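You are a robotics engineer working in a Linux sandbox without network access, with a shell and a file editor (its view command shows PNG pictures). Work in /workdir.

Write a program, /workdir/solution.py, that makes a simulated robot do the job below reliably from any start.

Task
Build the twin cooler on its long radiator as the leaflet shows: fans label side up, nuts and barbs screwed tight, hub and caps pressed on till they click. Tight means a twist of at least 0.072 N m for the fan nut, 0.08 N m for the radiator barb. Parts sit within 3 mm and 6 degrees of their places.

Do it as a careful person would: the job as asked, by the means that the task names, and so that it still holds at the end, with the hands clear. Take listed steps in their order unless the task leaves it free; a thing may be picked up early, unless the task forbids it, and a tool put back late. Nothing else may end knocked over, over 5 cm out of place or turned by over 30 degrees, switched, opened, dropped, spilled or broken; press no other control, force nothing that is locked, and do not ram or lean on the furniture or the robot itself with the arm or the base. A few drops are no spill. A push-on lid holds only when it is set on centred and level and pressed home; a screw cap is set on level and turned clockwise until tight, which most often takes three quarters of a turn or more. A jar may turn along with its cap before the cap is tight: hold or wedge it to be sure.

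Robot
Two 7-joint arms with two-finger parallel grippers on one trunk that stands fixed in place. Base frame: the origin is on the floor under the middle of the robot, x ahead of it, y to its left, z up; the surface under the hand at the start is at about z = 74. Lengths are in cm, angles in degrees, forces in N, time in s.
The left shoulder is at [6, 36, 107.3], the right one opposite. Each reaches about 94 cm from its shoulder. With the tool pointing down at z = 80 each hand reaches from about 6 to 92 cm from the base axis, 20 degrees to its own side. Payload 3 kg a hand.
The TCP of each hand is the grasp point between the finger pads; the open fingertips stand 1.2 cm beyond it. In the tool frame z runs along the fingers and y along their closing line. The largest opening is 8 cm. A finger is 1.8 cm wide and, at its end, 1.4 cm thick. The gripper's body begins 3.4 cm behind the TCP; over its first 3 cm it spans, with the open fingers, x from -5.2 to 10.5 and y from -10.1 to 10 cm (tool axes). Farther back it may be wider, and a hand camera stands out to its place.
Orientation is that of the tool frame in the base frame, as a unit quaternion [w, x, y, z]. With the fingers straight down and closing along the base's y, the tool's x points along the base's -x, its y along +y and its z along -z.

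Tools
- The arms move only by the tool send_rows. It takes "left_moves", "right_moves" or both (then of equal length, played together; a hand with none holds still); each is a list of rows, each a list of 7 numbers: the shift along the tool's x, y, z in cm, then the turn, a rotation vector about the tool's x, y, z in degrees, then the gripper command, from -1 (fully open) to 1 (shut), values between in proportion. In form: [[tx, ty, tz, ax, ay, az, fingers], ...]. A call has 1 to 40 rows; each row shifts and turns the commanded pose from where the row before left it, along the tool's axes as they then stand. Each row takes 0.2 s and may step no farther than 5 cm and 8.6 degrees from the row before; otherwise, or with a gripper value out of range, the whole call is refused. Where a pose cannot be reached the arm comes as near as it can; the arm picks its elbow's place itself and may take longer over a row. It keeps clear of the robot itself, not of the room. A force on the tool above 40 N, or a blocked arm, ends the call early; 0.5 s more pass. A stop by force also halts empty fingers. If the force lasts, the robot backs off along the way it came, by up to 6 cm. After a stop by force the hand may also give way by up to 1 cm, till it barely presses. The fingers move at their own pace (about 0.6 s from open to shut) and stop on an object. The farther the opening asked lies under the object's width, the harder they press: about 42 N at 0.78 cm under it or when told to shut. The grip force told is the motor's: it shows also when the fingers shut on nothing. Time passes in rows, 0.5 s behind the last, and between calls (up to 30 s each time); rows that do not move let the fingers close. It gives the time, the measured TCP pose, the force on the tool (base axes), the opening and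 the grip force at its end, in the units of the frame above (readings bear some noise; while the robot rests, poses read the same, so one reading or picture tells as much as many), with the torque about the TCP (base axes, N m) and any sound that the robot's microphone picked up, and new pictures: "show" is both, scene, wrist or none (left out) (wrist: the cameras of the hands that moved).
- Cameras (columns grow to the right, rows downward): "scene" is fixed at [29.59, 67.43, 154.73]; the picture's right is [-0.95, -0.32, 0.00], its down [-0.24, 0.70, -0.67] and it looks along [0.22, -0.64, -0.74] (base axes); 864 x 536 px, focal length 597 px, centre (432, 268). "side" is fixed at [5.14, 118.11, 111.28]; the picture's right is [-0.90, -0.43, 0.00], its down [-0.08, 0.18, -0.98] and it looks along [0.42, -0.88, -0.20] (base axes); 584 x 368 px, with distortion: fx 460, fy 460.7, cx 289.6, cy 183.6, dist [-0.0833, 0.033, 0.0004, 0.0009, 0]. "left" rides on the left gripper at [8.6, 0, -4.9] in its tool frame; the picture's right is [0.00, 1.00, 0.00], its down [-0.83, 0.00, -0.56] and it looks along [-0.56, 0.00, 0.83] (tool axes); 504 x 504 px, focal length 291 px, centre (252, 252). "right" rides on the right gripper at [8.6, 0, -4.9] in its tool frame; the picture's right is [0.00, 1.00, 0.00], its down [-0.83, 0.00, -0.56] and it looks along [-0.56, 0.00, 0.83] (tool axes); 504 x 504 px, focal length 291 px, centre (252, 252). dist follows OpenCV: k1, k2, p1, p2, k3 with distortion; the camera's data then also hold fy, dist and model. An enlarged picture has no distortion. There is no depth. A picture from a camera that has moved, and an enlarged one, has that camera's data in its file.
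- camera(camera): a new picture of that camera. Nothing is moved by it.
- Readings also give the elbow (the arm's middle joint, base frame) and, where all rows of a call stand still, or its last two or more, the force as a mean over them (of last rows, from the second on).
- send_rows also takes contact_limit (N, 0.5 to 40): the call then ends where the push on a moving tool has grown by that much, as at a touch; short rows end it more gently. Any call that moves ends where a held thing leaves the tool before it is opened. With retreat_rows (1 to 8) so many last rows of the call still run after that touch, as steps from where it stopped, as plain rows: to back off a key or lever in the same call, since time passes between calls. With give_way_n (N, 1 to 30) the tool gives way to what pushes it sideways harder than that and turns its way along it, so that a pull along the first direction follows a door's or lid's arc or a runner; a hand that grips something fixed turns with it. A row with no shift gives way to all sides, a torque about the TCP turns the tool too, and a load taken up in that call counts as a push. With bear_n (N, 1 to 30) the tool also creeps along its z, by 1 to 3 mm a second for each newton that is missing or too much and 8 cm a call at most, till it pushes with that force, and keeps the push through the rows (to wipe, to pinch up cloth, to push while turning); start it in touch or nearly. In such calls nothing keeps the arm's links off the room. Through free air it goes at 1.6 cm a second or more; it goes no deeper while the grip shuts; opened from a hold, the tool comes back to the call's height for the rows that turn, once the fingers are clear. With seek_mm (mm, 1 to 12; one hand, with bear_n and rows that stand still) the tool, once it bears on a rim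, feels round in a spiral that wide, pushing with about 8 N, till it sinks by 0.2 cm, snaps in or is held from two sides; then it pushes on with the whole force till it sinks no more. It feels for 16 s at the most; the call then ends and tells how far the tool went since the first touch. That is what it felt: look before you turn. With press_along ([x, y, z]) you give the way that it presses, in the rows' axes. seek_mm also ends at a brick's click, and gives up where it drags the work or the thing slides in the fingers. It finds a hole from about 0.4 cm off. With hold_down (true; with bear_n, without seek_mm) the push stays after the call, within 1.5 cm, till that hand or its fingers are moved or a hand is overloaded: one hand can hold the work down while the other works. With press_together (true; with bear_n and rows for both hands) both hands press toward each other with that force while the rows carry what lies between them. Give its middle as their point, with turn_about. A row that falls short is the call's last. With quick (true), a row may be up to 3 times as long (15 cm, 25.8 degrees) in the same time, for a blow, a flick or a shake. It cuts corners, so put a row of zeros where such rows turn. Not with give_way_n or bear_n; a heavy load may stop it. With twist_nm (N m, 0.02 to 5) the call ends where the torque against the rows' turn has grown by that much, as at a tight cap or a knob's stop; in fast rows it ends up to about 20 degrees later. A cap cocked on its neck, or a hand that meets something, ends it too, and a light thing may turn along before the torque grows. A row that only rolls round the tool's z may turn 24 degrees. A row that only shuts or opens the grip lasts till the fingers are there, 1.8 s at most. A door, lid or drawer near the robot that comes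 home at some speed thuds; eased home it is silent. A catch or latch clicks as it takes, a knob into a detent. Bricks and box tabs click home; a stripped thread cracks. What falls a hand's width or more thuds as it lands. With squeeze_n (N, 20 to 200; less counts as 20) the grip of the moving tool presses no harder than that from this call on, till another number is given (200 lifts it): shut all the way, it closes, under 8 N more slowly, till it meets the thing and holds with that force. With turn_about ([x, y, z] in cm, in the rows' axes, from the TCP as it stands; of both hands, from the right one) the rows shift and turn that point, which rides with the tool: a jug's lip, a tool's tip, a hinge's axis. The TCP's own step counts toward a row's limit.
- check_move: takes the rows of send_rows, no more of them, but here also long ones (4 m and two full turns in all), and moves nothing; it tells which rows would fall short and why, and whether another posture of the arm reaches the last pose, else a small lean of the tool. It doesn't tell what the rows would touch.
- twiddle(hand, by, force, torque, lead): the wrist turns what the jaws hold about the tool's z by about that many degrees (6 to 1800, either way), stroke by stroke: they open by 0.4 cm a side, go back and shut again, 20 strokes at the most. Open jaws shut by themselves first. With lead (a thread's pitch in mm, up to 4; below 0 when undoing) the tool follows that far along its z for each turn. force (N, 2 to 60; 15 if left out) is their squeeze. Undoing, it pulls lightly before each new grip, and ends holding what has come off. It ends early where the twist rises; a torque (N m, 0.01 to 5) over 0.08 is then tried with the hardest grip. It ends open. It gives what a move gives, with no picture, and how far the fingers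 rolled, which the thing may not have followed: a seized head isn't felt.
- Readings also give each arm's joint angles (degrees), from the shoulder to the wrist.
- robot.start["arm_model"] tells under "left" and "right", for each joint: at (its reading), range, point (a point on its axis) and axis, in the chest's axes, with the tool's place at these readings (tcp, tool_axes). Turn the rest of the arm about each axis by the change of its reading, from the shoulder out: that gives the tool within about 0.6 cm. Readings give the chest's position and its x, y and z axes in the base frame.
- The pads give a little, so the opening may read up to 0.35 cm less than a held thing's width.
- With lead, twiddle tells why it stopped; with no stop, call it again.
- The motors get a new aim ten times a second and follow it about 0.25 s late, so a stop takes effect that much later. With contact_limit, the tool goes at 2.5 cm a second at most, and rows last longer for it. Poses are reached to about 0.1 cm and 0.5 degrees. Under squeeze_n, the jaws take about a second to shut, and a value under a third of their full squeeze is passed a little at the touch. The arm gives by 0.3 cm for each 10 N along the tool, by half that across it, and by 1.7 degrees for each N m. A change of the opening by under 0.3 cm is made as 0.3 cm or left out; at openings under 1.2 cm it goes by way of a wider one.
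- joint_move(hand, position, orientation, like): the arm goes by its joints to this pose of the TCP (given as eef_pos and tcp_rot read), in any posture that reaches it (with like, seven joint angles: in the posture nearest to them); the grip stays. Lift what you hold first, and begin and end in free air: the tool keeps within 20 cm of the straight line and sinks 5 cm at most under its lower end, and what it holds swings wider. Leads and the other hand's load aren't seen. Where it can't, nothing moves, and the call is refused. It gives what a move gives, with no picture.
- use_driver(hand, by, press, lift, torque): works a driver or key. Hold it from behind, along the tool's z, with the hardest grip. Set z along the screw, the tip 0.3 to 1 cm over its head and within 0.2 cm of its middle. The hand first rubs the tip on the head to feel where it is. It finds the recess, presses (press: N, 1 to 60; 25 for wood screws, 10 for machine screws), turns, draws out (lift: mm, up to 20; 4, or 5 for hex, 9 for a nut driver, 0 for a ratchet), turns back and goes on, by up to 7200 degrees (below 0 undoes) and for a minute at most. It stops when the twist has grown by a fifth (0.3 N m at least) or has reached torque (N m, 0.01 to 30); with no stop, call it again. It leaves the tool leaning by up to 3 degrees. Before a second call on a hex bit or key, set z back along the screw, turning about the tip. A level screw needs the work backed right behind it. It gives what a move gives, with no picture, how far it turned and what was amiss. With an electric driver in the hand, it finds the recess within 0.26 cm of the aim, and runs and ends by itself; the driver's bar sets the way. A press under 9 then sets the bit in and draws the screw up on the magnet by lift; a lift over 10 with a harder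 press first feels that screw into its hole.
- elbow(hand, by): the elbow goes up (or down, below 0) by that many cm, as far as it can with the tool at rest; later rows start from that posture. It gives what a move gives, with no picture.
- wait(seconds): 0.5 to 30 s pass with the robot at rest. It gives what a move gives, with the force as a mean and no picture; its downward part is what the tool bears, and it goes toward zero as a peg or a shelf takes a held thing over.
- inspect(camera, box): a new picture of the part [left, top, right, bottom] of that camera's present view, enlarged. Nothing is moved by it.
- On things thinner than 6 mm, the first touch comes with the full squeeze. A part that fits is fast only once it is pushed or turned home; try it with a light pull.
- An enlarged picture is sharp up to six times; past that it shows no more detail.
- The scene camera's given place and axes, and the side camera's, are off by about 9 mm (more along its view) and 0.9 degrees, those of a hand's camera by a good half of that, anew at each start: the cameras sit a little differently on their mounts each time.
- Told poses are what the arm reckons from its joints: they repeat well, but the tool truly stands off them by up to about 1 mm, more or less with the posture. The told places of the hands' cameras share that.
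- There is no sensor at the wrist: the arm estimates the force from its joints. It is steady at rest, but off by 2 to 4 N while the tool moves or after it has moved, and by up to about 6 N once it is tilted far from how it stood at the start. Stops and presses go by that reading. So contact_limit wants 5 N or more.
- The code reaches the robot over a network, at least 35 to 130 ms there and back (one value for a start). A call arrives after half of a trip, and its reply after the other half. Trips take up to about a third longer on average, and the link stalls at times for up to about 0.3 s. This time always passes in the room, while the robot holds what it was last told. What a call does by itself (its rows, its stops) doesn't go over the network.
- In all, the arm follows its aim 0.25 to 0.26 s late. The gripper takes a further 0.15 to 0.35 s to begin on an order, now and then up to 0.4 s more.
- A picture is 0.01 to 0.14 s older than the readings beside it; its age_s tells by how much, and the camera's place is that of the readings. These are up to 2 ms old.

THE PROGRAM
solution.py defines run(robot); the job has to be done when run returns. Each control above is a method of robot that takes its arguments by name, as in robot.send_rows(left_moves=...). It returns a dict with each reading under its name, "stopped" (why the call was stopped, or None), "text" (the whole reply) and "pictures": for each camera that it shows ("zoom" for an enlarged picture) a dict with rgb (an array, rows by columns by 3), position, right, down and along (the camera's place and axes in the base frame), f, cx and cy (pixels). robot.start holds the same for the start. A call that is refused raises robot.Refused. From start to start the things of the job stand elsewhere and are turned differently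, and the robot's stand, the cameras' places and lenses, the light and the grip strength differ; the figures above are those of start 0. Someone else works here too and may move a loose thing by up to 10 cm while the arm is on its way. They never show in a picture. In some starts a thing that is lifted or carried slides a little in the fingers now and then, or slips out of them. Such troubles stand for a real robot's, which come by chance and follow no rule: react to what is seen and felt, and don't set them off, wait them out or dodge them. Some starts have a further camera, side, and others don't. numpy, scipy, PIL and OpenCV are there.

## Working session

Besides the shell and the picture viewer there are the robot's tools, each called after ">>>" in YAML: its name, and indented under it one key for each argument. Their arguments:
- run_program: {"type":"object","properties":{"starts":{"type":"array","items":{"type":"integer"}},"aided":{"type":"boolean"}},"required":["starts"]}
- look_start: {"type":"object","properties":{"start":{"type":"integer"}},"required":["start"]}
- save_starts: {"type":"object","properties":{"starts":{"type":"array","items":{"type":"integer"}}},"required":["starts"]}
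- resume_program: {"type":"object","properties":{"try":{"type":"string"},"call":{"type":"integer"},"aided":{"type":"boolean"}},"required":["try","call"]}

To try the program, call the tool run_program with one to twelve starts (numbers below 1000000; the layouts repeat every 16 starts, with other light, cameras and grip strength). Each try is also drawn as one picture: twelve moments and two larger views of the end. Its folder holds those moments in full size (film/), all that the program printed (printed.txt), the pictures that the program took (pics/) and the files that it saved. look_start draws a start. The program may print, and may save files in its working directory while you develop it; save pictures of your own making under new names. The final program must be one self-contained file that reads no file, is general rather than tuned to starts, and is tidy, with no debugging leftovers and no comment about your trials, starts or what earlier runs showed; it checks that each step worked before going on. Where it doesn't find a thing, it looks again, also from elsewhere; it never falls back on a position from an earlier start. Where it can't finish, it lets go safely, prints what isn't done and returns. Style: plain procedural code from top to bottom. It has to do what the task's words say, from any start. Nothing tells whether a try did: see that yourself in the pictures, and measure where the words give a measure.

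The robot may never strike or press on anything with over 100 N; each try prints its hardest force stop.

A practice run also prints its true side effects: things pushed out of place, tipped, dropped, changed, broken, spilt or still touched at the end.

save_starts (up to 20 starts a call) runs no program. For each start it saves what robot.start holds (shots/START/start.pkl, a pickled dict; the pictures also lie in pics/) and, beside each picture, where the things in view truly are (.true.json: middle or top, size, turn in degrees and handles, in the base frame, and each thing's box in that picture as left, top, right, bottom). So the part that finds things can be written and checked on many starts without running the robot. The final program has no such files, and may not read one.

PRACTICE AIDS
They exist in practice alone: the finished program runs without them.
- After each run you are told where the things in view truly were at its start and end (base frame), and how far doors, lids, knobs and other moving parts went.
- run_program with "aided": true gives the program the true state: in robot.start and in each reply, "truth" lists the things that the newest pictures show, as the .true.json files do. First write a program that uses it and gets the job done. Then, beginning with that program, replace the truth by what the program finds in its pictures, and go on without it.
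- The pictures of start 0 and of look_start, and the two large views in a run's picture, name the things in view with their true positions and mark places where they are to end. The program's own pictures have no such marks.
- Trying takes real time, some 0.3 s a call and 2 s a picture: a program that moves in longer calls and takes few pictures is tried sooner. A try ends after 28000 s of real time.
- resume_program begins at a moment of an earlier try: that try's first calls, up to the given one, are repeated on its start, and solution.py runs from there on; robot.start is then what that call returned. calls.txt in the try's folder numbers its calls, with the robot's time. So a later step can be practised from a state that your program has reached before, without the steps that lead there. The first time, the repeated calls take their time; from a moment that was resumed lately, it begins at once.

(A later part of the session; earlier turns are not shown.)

```bash
cd /workdir; ls; cat build.sh; wc -l src/*.py; cat dev/e1.py; cat dev/x_common.py; nproc; free -g
```

```text
build.sh
dev
pics
runs
shots
solution.py
src
start0
#!/bin/bash
# usage: build.sh extra_files...   (concatenates src/*.py and the extras)
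cd /workdir; cat src/*.py "$@" > solution.py
    91 src/a_head.py
   155 src/b_robot.py
   243 src/c_fit.py
   168 src/d_parts.py
   296 src/e_room.py
   260 src/f_survey.py
   341 src/g_look.py
   311 src/h_handle.py
   223 src/i_fit.py
  2088 total
LIMIT[:]=[2300,10]
import pickle, time, os
np.set_printoptions(precision=3, suppress=True, linewidth=170)
NCALL=[0]; NPIC=[0]
_call=call
def call(control,**a):
    NCALL[0]+=1
    r=_call(control,**a)
    if 'right_elbow' in r and getattr(job,'corner',None) is not None:
        e=r['right_elbow'][1]-job.corner[1,3]
        if e<13.0: trace('ELBOW',control,e,joints_now('right'),tool_now('right')[:3,3])
    t=[l for l in r.get('text','').split('\n') if 'leant' in l or 'crack' in l or 'passed its limit' in l]
    if t: trace('HARD',control,t[0][:120],'L',joints_now('left'),'R',joints_now('right'))
    return r
KINDS_={k.name:k for k in (RADIATOR,BARB,HUB,SHROUD,FAN,GUARD,NUT,CAP)}
class _P(pickle.Pickler):
    def persistent_id(self,o): return next((n for n,k in KINDS_.items() if o is k),None)
class _U(pickle.Unpickler):
    def persistent_load(self,n): return KINDS_[n]
def checkpoint(name,**more):
    job.more=more
    with open(f'state_{NCALL[0]:04d}.pkl','wb') as f: _P(f).dump((NCALL[0],{k:v for k,v in vars(job).items() if k!='robot'}))
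    trace('checkpoint',name)
def restore(robot,run,n):
    import glob
    NCALL[0],st=_U(open(glob.glob(f'/workdir/runs/{run}*/state_{n:04d}.pkl')[0],'rb')).load(); vars(job).update(st); job.robot=robot
    for p in job.parts:
        for k,v in vars(new_part(p.kind)).items(): vars(p).setdefault(k,v)
def keep_log(views,ahead):
    pack=lambda V:[{**{k:x for k,x in vars(v).items() if k not in('free','tones','held')},'rgb':cv2.imencode('.png',v.rgb)[1]} for v in V]
    pickle.dump((pack(views),pack(ahead),{h:a.mount for h,a in job.arms.items()}),open(f'survey_{NCALL[0]:04d}.pkl','wb'))
def six(F): return np.r_[F[:3,3],turn_of(F)]
def trace(*a,view=None,form=None,frame=None,but=None):
    print(f'[{NCALL[0]}]',*[round(float(x),3) if isinstance(x,(float,np.floating)) else x for x in a],flush=True)
    if view is not None:
        im=(255*(view.rgb/255.)**0.7).astype(np.uint8)
        if frame is not None:
            for p in outline(view,form,frame,things_in(view,but) if but is not None else fingers_in(view),spacing=8).pixels: cv2.circle(im,tuple(np.round(p*16).astype(int).tolist()),13,(0,255,0),-1,cv2.LINE_AA,4)
        cv2.putText(im,f'{NCALL[0]} {a[0]}',(3,16),0,0.6,(255,0,255),2)
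        NPIC[0]+=1; cv2.imwrite(f'v{NCALL[0]:04d}_{NPIC[0]%10}{a[0]}.jpg',im[...,::-1])
def report(r,hand,*a): trace(*a,(r['stopped'] or '')[:70],'tcp',tool_now(hand)[:3,3],'F',np.array(r[hand+'_ft_force']),'w',opening(hand),[l for l in r['text'].split('\n') if 'sound' in l.lower() or 'click' in l.lower()])

def extra(r): return [l for l in r['text'].split('\n') if not l.startswith(('left_','right_','chest'))]
START=int(os.getcwd().split('start')[-1]) if '_start' in os.getcwd() else 0
LIMIT=[2600,8]; _trace=trace; _last=[None]
def trace(*a,**k):
    if a[0]=='SETBACK': LIMIT[1]-=1
    if NCALL[0]>LIMIT[0] or LIMIT[1]<0: print('DEV LIMIT'); raise SystemExit
    _trace(*a,**k)
import builtins, atexit
_LOG=open('log.txt','a') if '_start' in os.getcwd() else None
def print(*a,**k):
    if _LOG: builtins.print(*a,file=_LOG,flush=True)
    else: builtins.print(*a,**k)
    if _LOG and any(w in ' '.join(map(str,a[:2])) for w in ('LIMIT','REFUSED','Not done','leant')): builtins.print(' '.join(map(str,a))[:110])

def note_search(part,point,views,found):
    found=sorted(found,key=lambda f:-f[0])
    trace('near',part.kind.name,point,[(round(s,2),middle_of(part.kind,f).round(1).tolist(),round(lean(f))) for s,f in found[:3]],view=views[0] if views else None,form=part.kind.form,frame=found[0][1] if found else None)
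    if _LOG:
        V=[{**{k:x for k,x in vars(v).items() if k not in('free','tones','held')},'rgb':cv2.imencode('.png',v.rgb)[1]} for v in views]
        with open(f'near_{NCALL[0]:04d}.pkl','wb') as f: _P(f).dump((part,point,V,{k:v for k,v in vars(job).items() if k!='robot'}))
2
               total        used        free      shared  buff/cache   available
Mem:               3           0           3           0           0           3
Swap:              0           0           0
```

```bash
cd /workdir; cat src/a_head.py src/b_robot.py
```

```text
"""Builds the twin cooler: barbs, hub, shrouds, fans, guards, nuts and caps, in the leaflet's order.

Lengths are in cm and angles in degrees. A pose is a 4 x 4 matrix. A stance is the tool's
(x, y, z, yaw, tilt, roll): yaw about the vertical, tilt about the closing line (camera side up if positive).
"""
from types import SimpleNamespace as Record

import cv2
import numpy as np
from scipy.spatial import ConvexHull
from scipy.spatial.transform import Rotation

HANDS = ("left", "right")
TABLE = 74.0
UP = np.array([0.0, 0.0, 1.0])

job = Record()


class Setback(Exception):
    """A step did not work out."""


# ---------------------------------------------------------------- poses

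def pose(point=(0, 0, 0), turn=(0, 0, 0)):
    result = np.eye(4)
    result[:3, :3] = Rotation.from_rotvec(np.radians(turn)).as_matrix()
    result[:3, 3] = point
    return result


def flat(x, y, z, yaw=0.0):
    return pose((x, y, z), (0, 0, yaw))


def inverse(frame):
    return np.linalg.inv(frame)


def carry(frame, points):
    return np.asarray(points, float) @ frame[:3, :3].T + frame[:3, 3]


def turn_of(frame):
    return np.degrees(Rotation.from_matrix(frame[:3, :3]).as_rotvec())


def length(vectors):
    return np.linalg.norm(vectors, axis=-1)


def unit(vectors):
    return vectors / np.maximum(length(vectors), 1e-9)[..., None]


def wrap(angle, period=360.0):
    return (angle + period / 2) % period - period / 2


def bearing(vector):
    return np.degrees(np.arctan2(vector[1], vector[0]))


def heading(angle):
    return np.array([np.cos(np.radians(angle)), np.sin(np.radians(angle)), 0.0])


def lean(frame):
    """The angle between a frame's z axis and the vertical."""
    return np.degrees(np.arccos(np.clip(frame[2, 2], -1, 1)))


def tool_pose(stance):
    """The pose of a stance, or the poses of an array of them."""
    stance = np.asarray(stance, float)
    result = np.tile(np.eye(4), (*stance.shape[:-1], 1, 1))
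    result[..., :3, :3] = Rotation.from_euler("ZXY", stance[..., [3, 5, 4]] + [0, 0, 180], degrees=True).as_matrix()
    result[..., :3, 3] = stance[..., :3]
    return result


def stance_of(frame, near_yaw):
    yaw = near_yaw + wrap(bearing(frame[:3, 1]) - 90 - near_yaw)
    return np.array([*frame[:3, 3], yaw, *np.degrees([np.arctan2(frame[2, 0], -frame[2, 2]), np.arcsin(frame[2, 1])])])


def raised(stance, height):
    return np.asarray(stance, float) + [0, 0, height, 0, 0, 0]


# ---------------------------------------------------------------- arms and cameras

DRAWN_MOUNT = pose((8.58, 0, -4.84), (0, -34.21, 0)) @ pose(turn=(0, 0, 90))


def call(control, **arguments):
    reply = getattr(job.robot, control)(**arguments)
    if "left_eef_pos" in reply:
        job.reading = reply
    return reply


def tool_now(hand):
    w, x, y, z = job.reading[hand + "_tcp_rot"]
    return pose(job.reading[hand + "_eef_pos"], Rotation.from_quat([x, y, z, w]).as_rotvec(degrees=True))


def other_hand(hand):
    return HANDS[hand == HANDS[0]]


def joints_now(hand):
    return np.array(job.reading[hand + "_joint angles"])


def opening(hand):
    return min(job.reading[hand + "_width"], 8.0)


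def wound_yaw(hand, angles):
    """Roughly the tool's yaw at some joint angles, whole turns included."""
    return (-1 if hand == "left" else 1) * (angles[0] + angles[2] - angles[6])


def resync(hand, frame=None):
    """Takes the measured pose as the commanded one."""
    arm = job.arms[hand]
    arm.command = tool_now(hand) if frame is None else frame
    arm.stance = stance_of(arm.command, wound_yaw(hand, joints_now(hand)))


def between(start, end, step=4.7, turn=8.0):
    """Evenly spaced stances from start (left out) to end."""
    change = np.asarray(end, float) - start
    count = max(1, int(np.ceil(max(length(change[:3]) / step, length(change[3:]) / turn))))
    return [start + change * (i + 1) / count for i in range(count)]


def rows_through(frame, stances, fingers):
    rows = []
    for stance in stances:
        goal = tool_pose(stance)
        change = inverse(frame) @ goal
        rows.append([round(float(v), 4) for v in (*change[:3, 3], *turn_of(change), fingers)])
        frame = goal
    return rows


def move(hand, *stances, step=4.7, width=None, **options):
    """Goes through the stances in straight lines. Returns the last reply."""
    arm = job.arms[hand]
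    if width is not None:
        arm.fingers = 1 - min(width, 8) / 4
    way = []
    for stance in stances:
        last = way[-1] if way else arm.stance
        way += between(last, stance, step) if length(stance - last) > 1e-6 else []
    way = way or [arm.stance]
    while way:
        part, way = way[:40], way[40:]
        reply = call("send_rows", **{hand + "_moves": rows_through(arm.command, part, arm.fingers)}, **options)
        arm.stance, arm.command = part[-1], tool_pose(part[-1])
        if not arrive(hand, reply):
            break
    return reply


def arrive(hand, reply):
    """Notes in a reply, as "arrived", whether the hand got where it was sent."""
    miss = inverse(job.arms[hand].command) @ tool_now(hand)
    reply["arrived"] = not reply["stopped"] and length(miss[:3, 3]) < 1.2 and length(turn_of(miss)) < 4
    if not reply["arrived"]:
        if "as much as was asked" not in (reply["stopped"] or ""): trace("NOT ARRIVED", hand, six(miss), reply[hand + "_ft_force"], extra(reply))
        resync(hand)
    return reply["arrived"]


def set_fingers(hand, width, **options):
    return move(hand, job.arms[hand].stance, width=width, **options)


def view_from(hand, picture):
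    axes = np.column_stack([picture["right"], picture["down"], picture["along"]])
    told = pose(picture["position"], Rotation.from_matrix(axes).as_rotvec(degrees=True))
    return Record(hand=hand, rgb=picture["rgb"], f=picture["f"], tool=told @ inverse(DRAWN_MOUNT),
                  centre=np.array([picture["cx"], picture["cy"]]) - 0.5, opening=opening(hand),
                  held=job.arms[hand].held if hand in job.arms else None)


def camera_of(view):
    return view.tool @ job.arms[view.hand].mount


def project(view, points):
    """The pixels of points given in the base frame, and their depths."""
    local = carry(inverse(camera_of(view)), points)
    depth = np.maximum(local[..., 2], 0.1)
    return local[..., :2] / depth[..., None] * view.f + view.centre, depth


def ray(view, pixel):
    return camera_of(view)[:3, :3] @ [*((pixel - view.centre) / view.f), 1]


def on_level(view, pixel, height):
    eye, direction = camera_of(view)[:3, 3], ray(view, pixel)
    return eye + direction * (height - eye[2]) / direction[2]


def look(hand):
    return view_from(hand, call("camera", camera=hand)["pictures"][hand])


def zoom(hand, points, margin=0.5):
    """An enlarged picture of the points and a margin round them."""
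    wide = job.arms[hand].lens
    wide.tool = tool_now(hand)
    pixels, depths = project(wide, points)
    size = wide.rgb.shape[0]
    low, high = np.clip(pixels.min(0), 0, size), np.clip(pixels.max(0), 0, size)
    half = int(np.clip(max(high - low) / 2 + margin * wide.f / depths.min(), size / 12, size / 2))
    u, v = np.clip((low + high) / 2, half, size - half).astype(int).tolist()
    box = [u - half, v - half, u + half, v + half]
    return view_from(hand, call("inspect", camera=hand, box=box)["pictures"]["zoom"])


def aimed(hand, point, distance, yaw, tilt):
    """The stance from which the hand's camera looks straight at a point."""
    spot = carry(tool_pose((0, 0, 0, yaw, tilt, 0)) @ job.arms[hand].mount, (0, 0, distance))
    return np.array([*(point - spot), yaw, tilt, 0])


def wake(robot):
    job.robot, job.reading, job.arms = robot, robot.start, {}
    job.chest = np.array(robot.start["chest position"])
    job.radiator, job.corner, job.parts, job.misses, job.snags, job.stale = None, None, [], [], [], True
    job.fixtures = [([UNSEEN], np.eye(4))]
    for hand in HANDS:
        lens = view_from(hand, robot.start["pictures"][hand])
        model = Record(**{name: np.array(value) for name, value in robot.start["arm_model"][hand].items()})
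        job.arms[hand] = Record(stance=np.zeros(6), fingers=-1.0, mount=DRAWN_MOUNT, lens=lens, model=model,
                                held=None, parked=False, calibrated=False)
        resync(hand, lens.tool)
```

```bash
cd /workdir; cat src/c_fit.py src/d_parts.py
```

```text
# ---------------------------------------------------------------- fitting a shape to the edges in pictures

def solid(points, sign=0, paint=0):
    """A convex piece. sign: which way the picture's value steps outward over its outline, None for no outline.

    Pieces of the same paint show no edge against each other."""
    hull = ConvexHull(points)
    return Record(points=hull.points[hull.vertices], planes=np.unique(hull.equations.round(4), axis=0),
                  sign=sign, paint=paint)


def hoop(radius, z, at=(0, 0), count=32):
    angles = np.linspace(0, 2 * np.pi, count, endpoint=False)
    return np.column_stack([at[0] + radius * np.cos(angles), at[1] + radius * np.sin(angles), np.full(count, z)])


def barrel(profile, at=(0, 0), count=32, **looks):
    """A turned piece from (radius, height) pairs."""
    return solid(np.vstack([hoop(radius, z, at, count) for radius, z in profile]), **looks)


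def corners(xs, ys, zs):
    return np.array([(x, y, z) for x in xs for y in ys for z in zs], float)


def block(xs, ys, zs, rounding=0.0, **looks):
    """A box with all its edges rounded."""
    inner = [(low + rounding, high - rounding) for low, high in (xs, ys, zs)]
    bulges = unit(corners(*[(-1, 0, 1)] * 3)) * rounding
    return solid((corners(*inner)[:, None] + bulges).reshape(-1, 3), **looks)


def skin(piece, spacing):
    """Points spread over the surface of a convex piece."""
    points = [piece.points]
    for a, b, c in piece.points[ConvexHull(piece.points).simplices]:
        count = int(max(length(np.array([a - b, b - c, c - a]))) / spacing) + 1
        u, v = np.nonzero(np.tri(count + 1)[::-1])
        points.append(a + np.outer(u, b - a) / count + np.outer(v, c - a) / count)
    points = np.vstack(points)
    return points[np.unique(np.round(points / (0.7 * spacing)), axis=0, return_index=True)[1]]


def line_mark(start, end, across, sign=0):
    """A straight edge on a surface; the picture's value steps by sign toward across."""
    return Record(points=np.array([start, end], float), across=np.array([across, across], float), sign=sign, girth=0)


def ring_mark(radius, z, at=(0, 0), sign=0):
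    points = hoop(radius, z, at, 72)
    points = np.vstack([points, points[:1]])
    return Record(points=points, across=unit(points - [*at, z]), sign=sign, girth=0)


def wire(mark, girth):
    """The two sides of a round wire that runs along a mark."""
    return [Record(points=mark.points, across=side * mark.across, sign=0, girth=girth) for side in (1, -1)]


def shape(solids, marks=(), tone="light"):
    points = np.vstack([item.points for item in [*solids, *marks]])
    return Record(solids=solids, marks=marks, tone=tone, points=points, middle=(points.min(0) + points.max(0)) / 2)


def toned(view, tone):
    """The picture as one value a pixel, and the level against which a step in it counts."""
    tones = vars(view).setdefault("tones", {})
    if tone not in tones:
        red, green, blue = cv2.split(cv2.GaussianBlur(view.rgb.astype(np.float32), (0, 0), 0.9))
        light = (red + green + blue) / 3
        value = {"light": light, "red": red - 1.12 * green, "yellow": red - 1.3 * blue}[tone]
        tones[tone] = value, cv2.GaussianBlur(light, (0, 0), 3) + 15
    return tones[tone]


def sample(image, pixels):
    pixels = pixels.astype(np.float32)
    grid = pixels.reshape(len(pixels), -1, 2)
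    return cv2.remap(image, grid, None, cv2.INTER_LINEAR, borderMode=cv2.BORDER_REPLICATE).reshape(pixels.shape[:-1])


def first_hits(piece, eye, points):
    """How far along the sight lines to the points (1 at the point) they enter a piece."""
    gaps = piece.planes[:, :3] @ eye + piece.planes[:, 3]
    rates = (points - eye) @ piece.planes[:, :3].T
    reach = -gaps / np.where(np.abs(rates) < 1e-9, 1e-9, rates)
    enter = np.where(rates < 0, reach, 0).max(1)
    return np.where(enter < np.where(rates >= 0, reach, np.inf).min(1), enter, np.inf)


def spaced(view, frame, points, spacing):
    """Evenly spaced spots on a line through points: segment numbers and shares of the segments."""
    pixels, depths = project(view, carry(frame, points))
    spans = np.where(np.minimum(depths[1:], depths[:-1]) > 1, length(np.diff(pixels, axis=0)), 0)
    ends = np.cumsum(spans)
    count = min(int(ends[-1] / spacing + 0.5), 400)
    along = (np.arange(count) + 0.5) * ends[-1] / max(count, 1)
    which = np.searchsorted(ends, along)
    share = 1 - (ends[which] - along) / np.maximum(spans[which], 1e-9)
    share = share * depths[which] / (share * depths[which] + (1 - share) * depths[which + 1])
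    spots = points[which] + share[:, None] * (points[which + 1] - points[which])
    return spots, which, unit(pixels[which + 1] - pixels[which]) @ np.array([[0, -1], [1, 0]])


def outline(view, form, frame, screens=(), spacing=5.0):
    """The visible edges of a shape at a pose: points, pixels, normals and signs. screens: (pieces, pose) in the way."""
    camera = camera_of(view)
    spots, normals, signs, owners = [np.zeros((0, 3))], [np.zeros((0, 2))], [], []
    for number, piece in enumerate(form.solids):
        if piece.sign is not None:
            pixels, depths = project(view, carry(frame, piece.points))
            ahead = np.flatnonzero(depths > 1)
            if len(ahead) > 3:
                order = ahead[cv2.convexHull(pixels[ahead].astype(np.float32), returnPoints=False)[:, 0]]
                found, _, outward = spaced(view, frame, piece.points[np.append(order, order[0])], spacing)
                spots.append(found)
                normals.append(outward)
                signs += [piece.sign] * len(found)
                owners += [number] * len(found)
    for mark in form.marks:
        found, which, across = spaced(view, frame, mark.points, spacing)
        step = project(view, carry(frame, found + 0.05 * mark.across[which]))[0] - project(view, carry(frame, found))[0]
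        normals.append(across * np.where((across * step).sum(1) < 0, -1, 1)[:, None])
        spots.append(found + mark.girth * normals[-1] @ camera[:3, :2].T @ frame[:3, :3])
        signs += [mark.sign] * len(found)
        owners += [-1] * len(found)
    points, normals, signs, owners = carry(frame, np.vstack(spots)), np.vstack(normals), np.array(signs), np.array(owners)
    pixels, depths = project(view, points)
    keep = ((pixels > 4) & (pixels < view.rgb.shape[0] - 5)).all(1)
    beside = points + (normals @ camera[:3, :2].T) * (np.where(owners < 0, 0, 2.5) * depths / view.f)[:, None]
    paints = np.array([piece.paint for piece in form.solids] + [-1])
    for group, (pieces, place) in enumerate([(form.solids, frame), *screens]):
        back = inverse(place)
        eye, local = carry(back, camera[:3, 3]), carry(back, beside)
        for number, piece in enumerate(pieces):
            box = project(view, carry(place, piece.points))[0]
            near = np.flatnonzero(keep & ((pixels > box.min(0) - 3) & (pixels < box.max(0) + 3)).all(1)
                                  & ((owners != number) | (group > 0)))
            if len(near):
                blends = (paints[owners[near]] == piece.paint) & (group == 0)
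                keep[near] = first_hits(piece, eye, local[near]) >= np.where(blends, 1e9, 1 - 0.15 / depths[near])
    return Record(points=points[keep], pixels=pixels[keep], normals=normals[keep], signs=signs[keep],
                  depths=depths[keep], owners=owners[keep])


def firmness(steps):
    """Maps a relative step in the picture to 0..1, so that strong clutter does not outvote a faint edge."""
    steps = np.maximum(steps - 0.004, 0)
    return steps / (steps + 0.02)


def edges_near(view, tone, edge, reach):
    """For each point of an outline: the offsets of the best steps along its normal, and their firmness."""
    value, level = toned(view, tone)
    offsets = np.arange(-reach - 2, reach + 3)
    along = edge.normals @ np.array([[0, 1], [-1, 0]])
    spots = (edge.pixels[:, None, None] + offsets[:, None, None] * edge.normals[:, None, None]
             + np.array([-2, 0, 2])[:, None] * along[:, None, None])
    profile = sample(value, spots).mean(2)
    steps = (profile[:, 2:] - profile[:, :-2]) / 2
    steps = np.where(edge.signs[:, None] == 0, np.abs(steps), steps * edge.signs[:, None])
    before, here, after = steps[:, :-2], steps[:, 1:-1], steps[:, 2:]
    strength = np.where((here >= before) & (here > after), here / sample(level, spots[:, 2:-2, 1]), 0)
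    shift = np.clip(0.5 * (before - after) / np.minimum(before - 2 * here + after, -1e-6), -1, 1)
    best = np.argsort(-strength, axis=1)[:, :5]
    strength = np.take_along_axis(strength, best, 1)
    weights = firmness(strength) * np.sqrt(np.maximum(strength, 0) / np.maximum(strength[:, :1], 1e-6))
    return np.take_along_axis(offsets[2:-2] + shift, best, 1), weights


def refine(views, form, frame, spread, reach=0.3, screens=lambda view: (), prior=None):
    """Moves a pose till the shape's edges lie on those of the views. Returns it with a score from 0 to 1.

    spread: how far the pose may be from the prior along and about the base axes.
    form is a shape, or a function that gives the shape for a view."""
    prior = frame if prior is None else prior
    stiffness = 1 / np.square(np.multiply(spread, [1, 1, 1] + [np.pi / 180] * 3))
    for width in (reach, reach / 2.5, reach / 6, 0):
        rows, offsets, weights, scales, shares = [], [], [], [], []
        for view in views:
            seen = form(view) if callable(form) else form
            edge = outline(view, seen, frame, screens(view))
            if len(edge.points) < 8:
                continue
            scale = view.f / edge.depths
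            found = edges_near(view, seen.tone, edge, int(np.clip(width * np.median(scale), 4, 60)))
            inward = -(edge.normals * (edge.pixels - view.centre)).sum(1) / view.f
            pull = (np.column_stack([edge.normals, inward]) * scale[:, None]) @ camera_of(view)[:3, :3].T
            rows.append(np.hstack([pull, np.cross(edge.points - frame[:3, 3], pull)]))
            offsets.append(found[0])
            weights.append(found[1])
            scales.append(scale)
            shares.append(np.full(len(scale), min(1, 60 / len(scale))))
        if not rows:
            return frame, 0.0
        rows, offsets, weights, scales, shares = (np.concatenate(v) for v in (rows, offsets, weights, scales, shares))
        drift = np.r_[frame[:3, 3] - prior[:3, 3], np.radians(turn_of(frame @ inverse(prior)))]
        change = np.zeros(6)
        for narrowing in (0.7, 0.7, 0.55, 0.45, 0.35, 0.3, 0.25):
            blur = np.maximum(width * narrowing * scales, 0.6 + 0.006 * scales)[:, None]
            match = weights * np.exp(-0.5 * np.square((offsets - (rows @ change)[:, None]) / blur))
            trust = match / (match.sum(1, keepdims=True) + 0.15) * (shares / np.square(0.3 + 0.25 * blur[:, 0]))[:, None]
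            change = np.linalg.solve((rows.T * trust.sum(1)) @ rows + np.diag(stiffness),
                                     rows.T @ (trust * offsets).sum(1) - stiffness * drift)
        frame = pose(frame[:3, 3] + change[:3], np.degrees(change[3:])) @ pose(-frame[:3, 3]) @ frame
    return frame, float(np.average(match.max(1), weights=shares))


def search(view, form, frames, reach, screens=(), grain=0.06, level=True):
    """Slides each pose's outline over the picture; returns (score, pose) pairs, the best first.

    The poses shift level, or else across the line of sight. grain is the finest detail that counts."""
    depth = project(view, carry(frames[0], form.middle))[1]
    if depth < 3:
        return []
    shrink = min(1.0, depth / view.f / grain)
    value, base = (cv2.resize(image, None, fx=shrink, fy=shrink, interpolation=cv2.INTER_AREA)
                   for image in toned(view, form.tone))
    value = cv2.GaussianBlur(value, (0, 0), 0.8)
    radius = int(reach * view.f / depth * shrink) + 1
    down, right = (np.pad(steps / base, radius + 1) for steps in np.gradient(value))
    shifts = np.arange(-radius, radius + 1)
    results = []
    for frame in frames:
        edge = outline(view, form, frame, screens, spacing=2.5 / shrink)
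        if len(edge.points) < 8:
            continue
        every = slice(None, None, len(edge.points) // 250 + 1)
        u, v = np.round((edge.pixels[every] + 0.5) * shrink + radius + 0.5).astype(int).T[:, :, None, None]
        nu, nv = edge.normals[every].astype(np.float32).T[:, :, None, None]
        du, dv = right[v + shifts[:, None], u + shifts], down[v + shifts[:, None], u + shifts]
        steps, signs = du * nu + dv * nv, edge.signs[every][:, None, None]
        steps = np.where(signs == 0, np.abs(steps), steps * signs) - np.abs(du * nv - dv * nu)
        scores = firmness(0.5 * steps).mean(0)
        row, column = np.unravel_index(scores.argmax(), scores.shape)
        middle = edge.points.mean(0)
        pixel, distance = project(view, middle)
        pixel = pixel + np.array([shifts[column], shifts[row]]) / shrink
        there = on_level(view, pixel, middle[2]) if level else camera_of(view)[:3, 3] + ray(view, pixel) * distance
        results.append((float(scores.max()), pose(there - middle) @ frame))
    return sorted(results, key=lambda result: -result[0])


# ---------------------------------------------------------------- the parts, each with its origin under its middle

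HOLES = [(x, y) for x in (-5.25, 5.25) for y in (-5.25, 5.25)]
OUTER_STUDS = [(x, y) for x in (-11.25, 11.25) for y in (-5.25, 5.25)]
INNER_STUDS = [(x, y) for x in (-0.75, 0.75) for y in (-5.25, 5.25)]
PORTS = [(14.4, y) for y in (-2.6, 2.6)]
PINS = [(-13.5, y) for y in (-2.7, 2.7)]
STUD_TOP, PORT_TOP, PIN_TOP = 7.33, 3.67, 3.8
DIAGONALS = (45, 135, 225, 315)
FAN_RINGS = ((5.685, 2.5, 1), (1.995, 2.45, -1), (1.487, 2.545, 1), (1.117, 2.545, -1), (0.92, 2.545, 1))


def radiator_shape(body=1, tubes=False):
    solids = [block(xs, (-6, 6), (0.04, 3), 0.39, sign=body) for xs in ((12.2, 15.8), (-14.6, -12.2))]
    solids += [block((-12.2, 12.2), ys, (0, 2.98), 0.05, sign=body) for ys in ((4.7, 6), (-6, -4.7))]
    solids += [block((-12.2, 12.2), (-5, 5), (0.3, 2.6), sign=None)]
    for paint, at in enumerate(OUTER_STUDS + INNER_STUDS, 1):
        solids += [barrel([(0.175, 3), (0.175, 6.5)], at, 16, paint=paint),
                   barrel([(0.2, 6.5), (0.2, 7.23), (0.1, STUD_TOP)], at, 16, paint=paint)]
    solids += [barrel([(1.03, 3), (1.03, PORT_TOP)], at, paint=9) for at in PORTS]
    solids += [barrel([(0.175, 3), (0.175, 3.65), (0.09, PIN_TOP)], at, 16, paint=10) for at in PINS]
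    sides = [(0.09 + 0.94 * tube + 0.104 * side, side) for tube in range(-4, 5) for side in (-1, 1) if tubes]
    return shape(solids, [line_mark((-11.8, y, 2.81), (11.8, y, 2.81), (0, side, 0), -1) for y, side in sides])


def plate(height):
    return solid(np.vstack([hoop(0.73, z, np.sign(at) * 5.215) for at in HOLES for z in (0, height)]))


def spoke(angle, inner, outer, z, aside=0.0, sign=0):
    across = heading(angle + 90) * (1 if aside >= 0 else -1)
    return line_mark(*[heading(angle) * radius + across * abs(aside) + UP * z for radius in (inner, outer)], across, sign)


def shroud_shape():
    return shape([plate(1.0)], [ring_mark(0.25, 1.0, at, 1) for at in HOLES] + [ring_mark(5.7, 1.0)])


def fan_shape():
    return shape([plate(2.5)], [ring_mark(0.21, 2.5, at, 1) for at in HOLES]
                 + [ring_mark(radius, z, sign=sign) for radius, z, sign in FAN_RINGS]
                 + [spoke(angle, 2.3, 5.3, 2.49, aside, -1) for angle in DIAGONALS for aside in (-0.2, 0.2)])


def guard_shape():
    marks = [side for radius in (2.2, 3.055, 3.91, 4.765, 5.615) for side in wire(ring_mark(radius, 0.4), 0.082)]
    marks += [side for angle in DIAGONALS for side in wire(spoke(angle, 1.5, 6.7, 0.21), 0.07)]
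    return shape([barrel([(1.39, 0.2), (1.39, 1.35), (1.25, 1.5)], sign=1)]
                 + [barrel([(0.57, 0), (0.57, 0.15)], at, paint=1) for at in HOLES],
                 marks + [ring_mark(0.26, 0.15, at) for at in HOLES])


def barb_shape():
    return shape([barrel([(0.65, 0), (0.65, 0.45)], paint=1),
                  barrel([(0.95, 0.45), (1.0, 0.5), (1.0, 1.48), (0.95, 1.53)], paint=2),
                  barrel([(0.6, 1.53), (0.6, 1.95)], paint=3),
                  barrel([(0.675, 1.95), (0.6, 2.35)], paint=3),
                  barrel([(0.675, 2.35), (0.56, 2.85)], paint=3)], [ring_mark(0.45, 2.85, sign=1)])


def hub_shape():
    return shape([block((-0.79, 0.79), (-2.19, 2.19), (0, 1.98), 0.1, sign=-1)]
                 + [barrel([(0.59, 0), (0.59, 0.38)], (0, y), sign=-1) for y in (-2.7, 2.7)], tone="yellow")


def nut_shape():
    return shape([barrel([(0.59, 0), (0.59, 0.5)], sign=1),
                  barrel([(0.85, 0.5), (0.9, 0.55), (0.9, 1.55), (0.85, 1.6)], sign=1)], [ring_mark(0.27, 1.6)])


def cap_shape():
    return shape([barrel([(0.555, 0), (0.595, 0.04), (0.595, 1.3), (0.39, 1.5)], sign=-1)], tone="red")


def part_kind(name, form, count, height, radius, period, more=(), cover=None, **measures):
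    """radius: half its width, as it lies on its side. period: the turn after which it looks the same, 0 if round.

    more: pieces that take up room but hide nothing. cover: the pieces that it is made of, if not its shape's.
    span: its width where it is gripped, and waist: the height of that place. foot: how far above its base the
    finger tips stay when it is fitted, and heel: when it is stood up. face: the height of its holes' upper rims.
    least: the score from which a fit counts as a sighting."""
    bulk = [*(cover or form.solids), *more]
    hull = solid(np.vstack([piece.points for piece in [*form.solids, *more]]))
    return Record(name=name, form=form, count=count, height=height, radius=radius, period=period, bulk=bulk,
                  hull=hull.points, skin=skin(hull, 1.2), cover=cover or form.solids, **measures)


def shroud_walls():
    """The shroud's ring as twelve convex pieces."""
    walls = []
    for first in range(0, 360, 30):
        rays = np.array([heading(first + turn) for turn in (0, 15, 30)])
        rim = np.vstack([5.65 * rays[::2], 6.0 * rays / np.abs(rays).max(1, keepdims=True)])
        walls.append(solid(np.vstack([rim, rim + UP])))
    return walls


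RADIATOR = part_kind("radiator", radiator_shape(), 1, 3.0, 6.0, 360)
TUBED_RADIATOR, FITTINGS = radiator_shape(tubes=True), radiator_shape(body=None)
BARB = part_kind("barb", barb_shape(), 2, 2.85, 1.0, 0, span=2.0, waist=1.0, foot=0.55, heel=0.35, least=0.25)
HUB = part_kind("hub", hub_shape(), 1, 2.0, 0.8, 180, span=1.6, waist=1.2, foot=0.5, heel=0.78, least=0.4)
SHROUD = part_kind("shroud", shroud_shape(), 2, 1.0, 6.0, 90, cover=shroud_walls(), span=0.25, foot=0.15, face=1.0,
                   least=0.4)
FAN = part_kind("fan", fan_shape(), 2, 2.5, 6.0, 90, span=4.0, foot=1.5, face=2.5, least=0.4)
GUARD = part_kind("guard", guard_shape(), 2, 1.5, 6.0, 90, [barrel([(5.7, 0.3), (5.7, 0.49)])], span=2.8, foot=0.62,
                  face=0.15, least=0.3)
NUT = part_kind("nut", nut_shape(), 4, 1.6, 0.9, 0, span=1.8, waist=1.05, foot=0.6, heel=0.3, least=0.4)
CAP = part_kind("cap", cap_shape(), 4, 1.5, 0.6, 0, span=1.2, waist=0.7, foot=0.58, heel=0.25, least=0.4)

# How each kind shows from high up: its look, the height of that, and the rings round its middle that have it or lack it.
SIGNS = {"fan": ("blue", 1.8, [(2.2, 5.4, 1.5), (6.2, 7, -1)]), "shroud": ("grey", 1.0, [(4.4, 5.2, -1), (5.7, 6.05, 1)]),
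         "guard": ("dark", 1.3, [(0, 1.3, 1), (1.8, 3, -1)]), "hub": ("yellow", 1.2, [(0, 1.1, 1), (3.4, 4, -1)]),
         "cap": ("red", 0.7, [(0, 0.6, 1), (1.4, 1.8, -0.5)]), "nut": ("dark", 1.0, [(0, 0.8, 1), (1.5, 2, -1)]),
         "barb": ("glitter", 1.2, [(0, 1.1, 1.5), (2.2, 2.8, -1)])}

SLOPE = pose(turn=(0, -58, 0))


def leaflet_shape():
    """The leaning board with its ruled lines, and the foot behind it."""
    lines = [((1.6, y, 0), (27.9, y, 0), (0, 1, 0)) for y in (-20.3, 0, 20.3)]
    lines += [((10.3, y, 0), (27.9, y, 0), (0, 1, 0)) for y in (-10.15, 10.15)]
    lines += [((x, -20.3, 0), (x, 20.3, 0), (1, 0, 0)) for x in (1.6, 10.3, 19.1, 27.9)]
    board = carry(SLOPE, corners((0.3, 31.2), (-21, 21), (0,)))
    return shape([solid(np.vstack([board, board * [1, 1, 0]]), sign=None)],
                 [side for line in lines for side in wire(line_mark(*carry(SLOPE, line)), 0.15)])


def strip_shape(cups):
    return shape([block((-14.5, 14.5), (-1.8, 1.8), (0, 0.4), sign=-1)]
                 + [barrel([(0.18, 0.4), (0.18, 0.95)], (x, 0), 8, sign=None) for x in (-9.3, -5.1, -0.9, 3.3)]
                 + [barrel([(1.1, 0.4), (1.1, 1.15)], (x, 0), 16, sign=None) for x in cups], tone="yellow")


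LEAFLET = leaflet_shape()
STRIPS = strip_shape(cups=()), strip_shape(cups=(8.0, 12.5))
WALL = block((-40, 90), (-20, -2.2), (0, 90))
UNSEEN = block((50, 120), (-90, 80), (TABLE, TABLE + 28))

PAD_EDGES = (((0.682, 0.1, 1.169), (0.692, 0.88, 1.18), (0, 0, 1)),
             ((0.867, 0.94, 0.85), (0.875, 0.936, -0.42), (0, 1, 0)),
             ((0.75, 0.798, -0.526), (-0.8, 0.796, -0.528), (0, 1, 0)),
             ((-0.896, 0.1, -0.468), (-0.908, 0.72, -0.479), (-1, 0, 0)))


def pads_shape(view):
    """The dark pads' edges in the tool's axes, from the camera's drawn place."""
    marks = []
    for mirror in np.array([(1, 1, 1), (1, -1, 1)]):
        for *ends, across in PAD_EDGES:
            ends = (np.array(ends) + [0, view.opening / 2, 0]) * mirror - DRAWN_MOUNT[:3, 3]
            marks.append(line_mark(*ends, across * mirror, 1))
    return shape([], marks)


def finger_pieces(width):
    """The pads and fingers in the tool frame."""
    pieces = []
    for side in (-1, 1):
        def section(half, inner, outer, z):
            return corners((-half, half), (side * (width / 2 + inner), side * (width / 2 + outer)), (z,))
        pieces.append(solid(np.vstack([section(0.93, -0.03, 1.45, -0.53), section(0.93, -0.03, 1.45, 1.0),
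                                       section(0.75, -0.03, 1.45, 1.22)]), sign=None))
        pieces.append(solid(np.vstack([section(0.95, 0.75, 1.6, -0.5), section(1.1, 1.6, 2.7, -2.3)]), sign=None))
        pieces.append(solid(np.vstack([section(1.1, 1.4, 2.7, -2.3), section(1.15, -0.1, 2.7, -4.0)]), sign=None))
    return pieces
```

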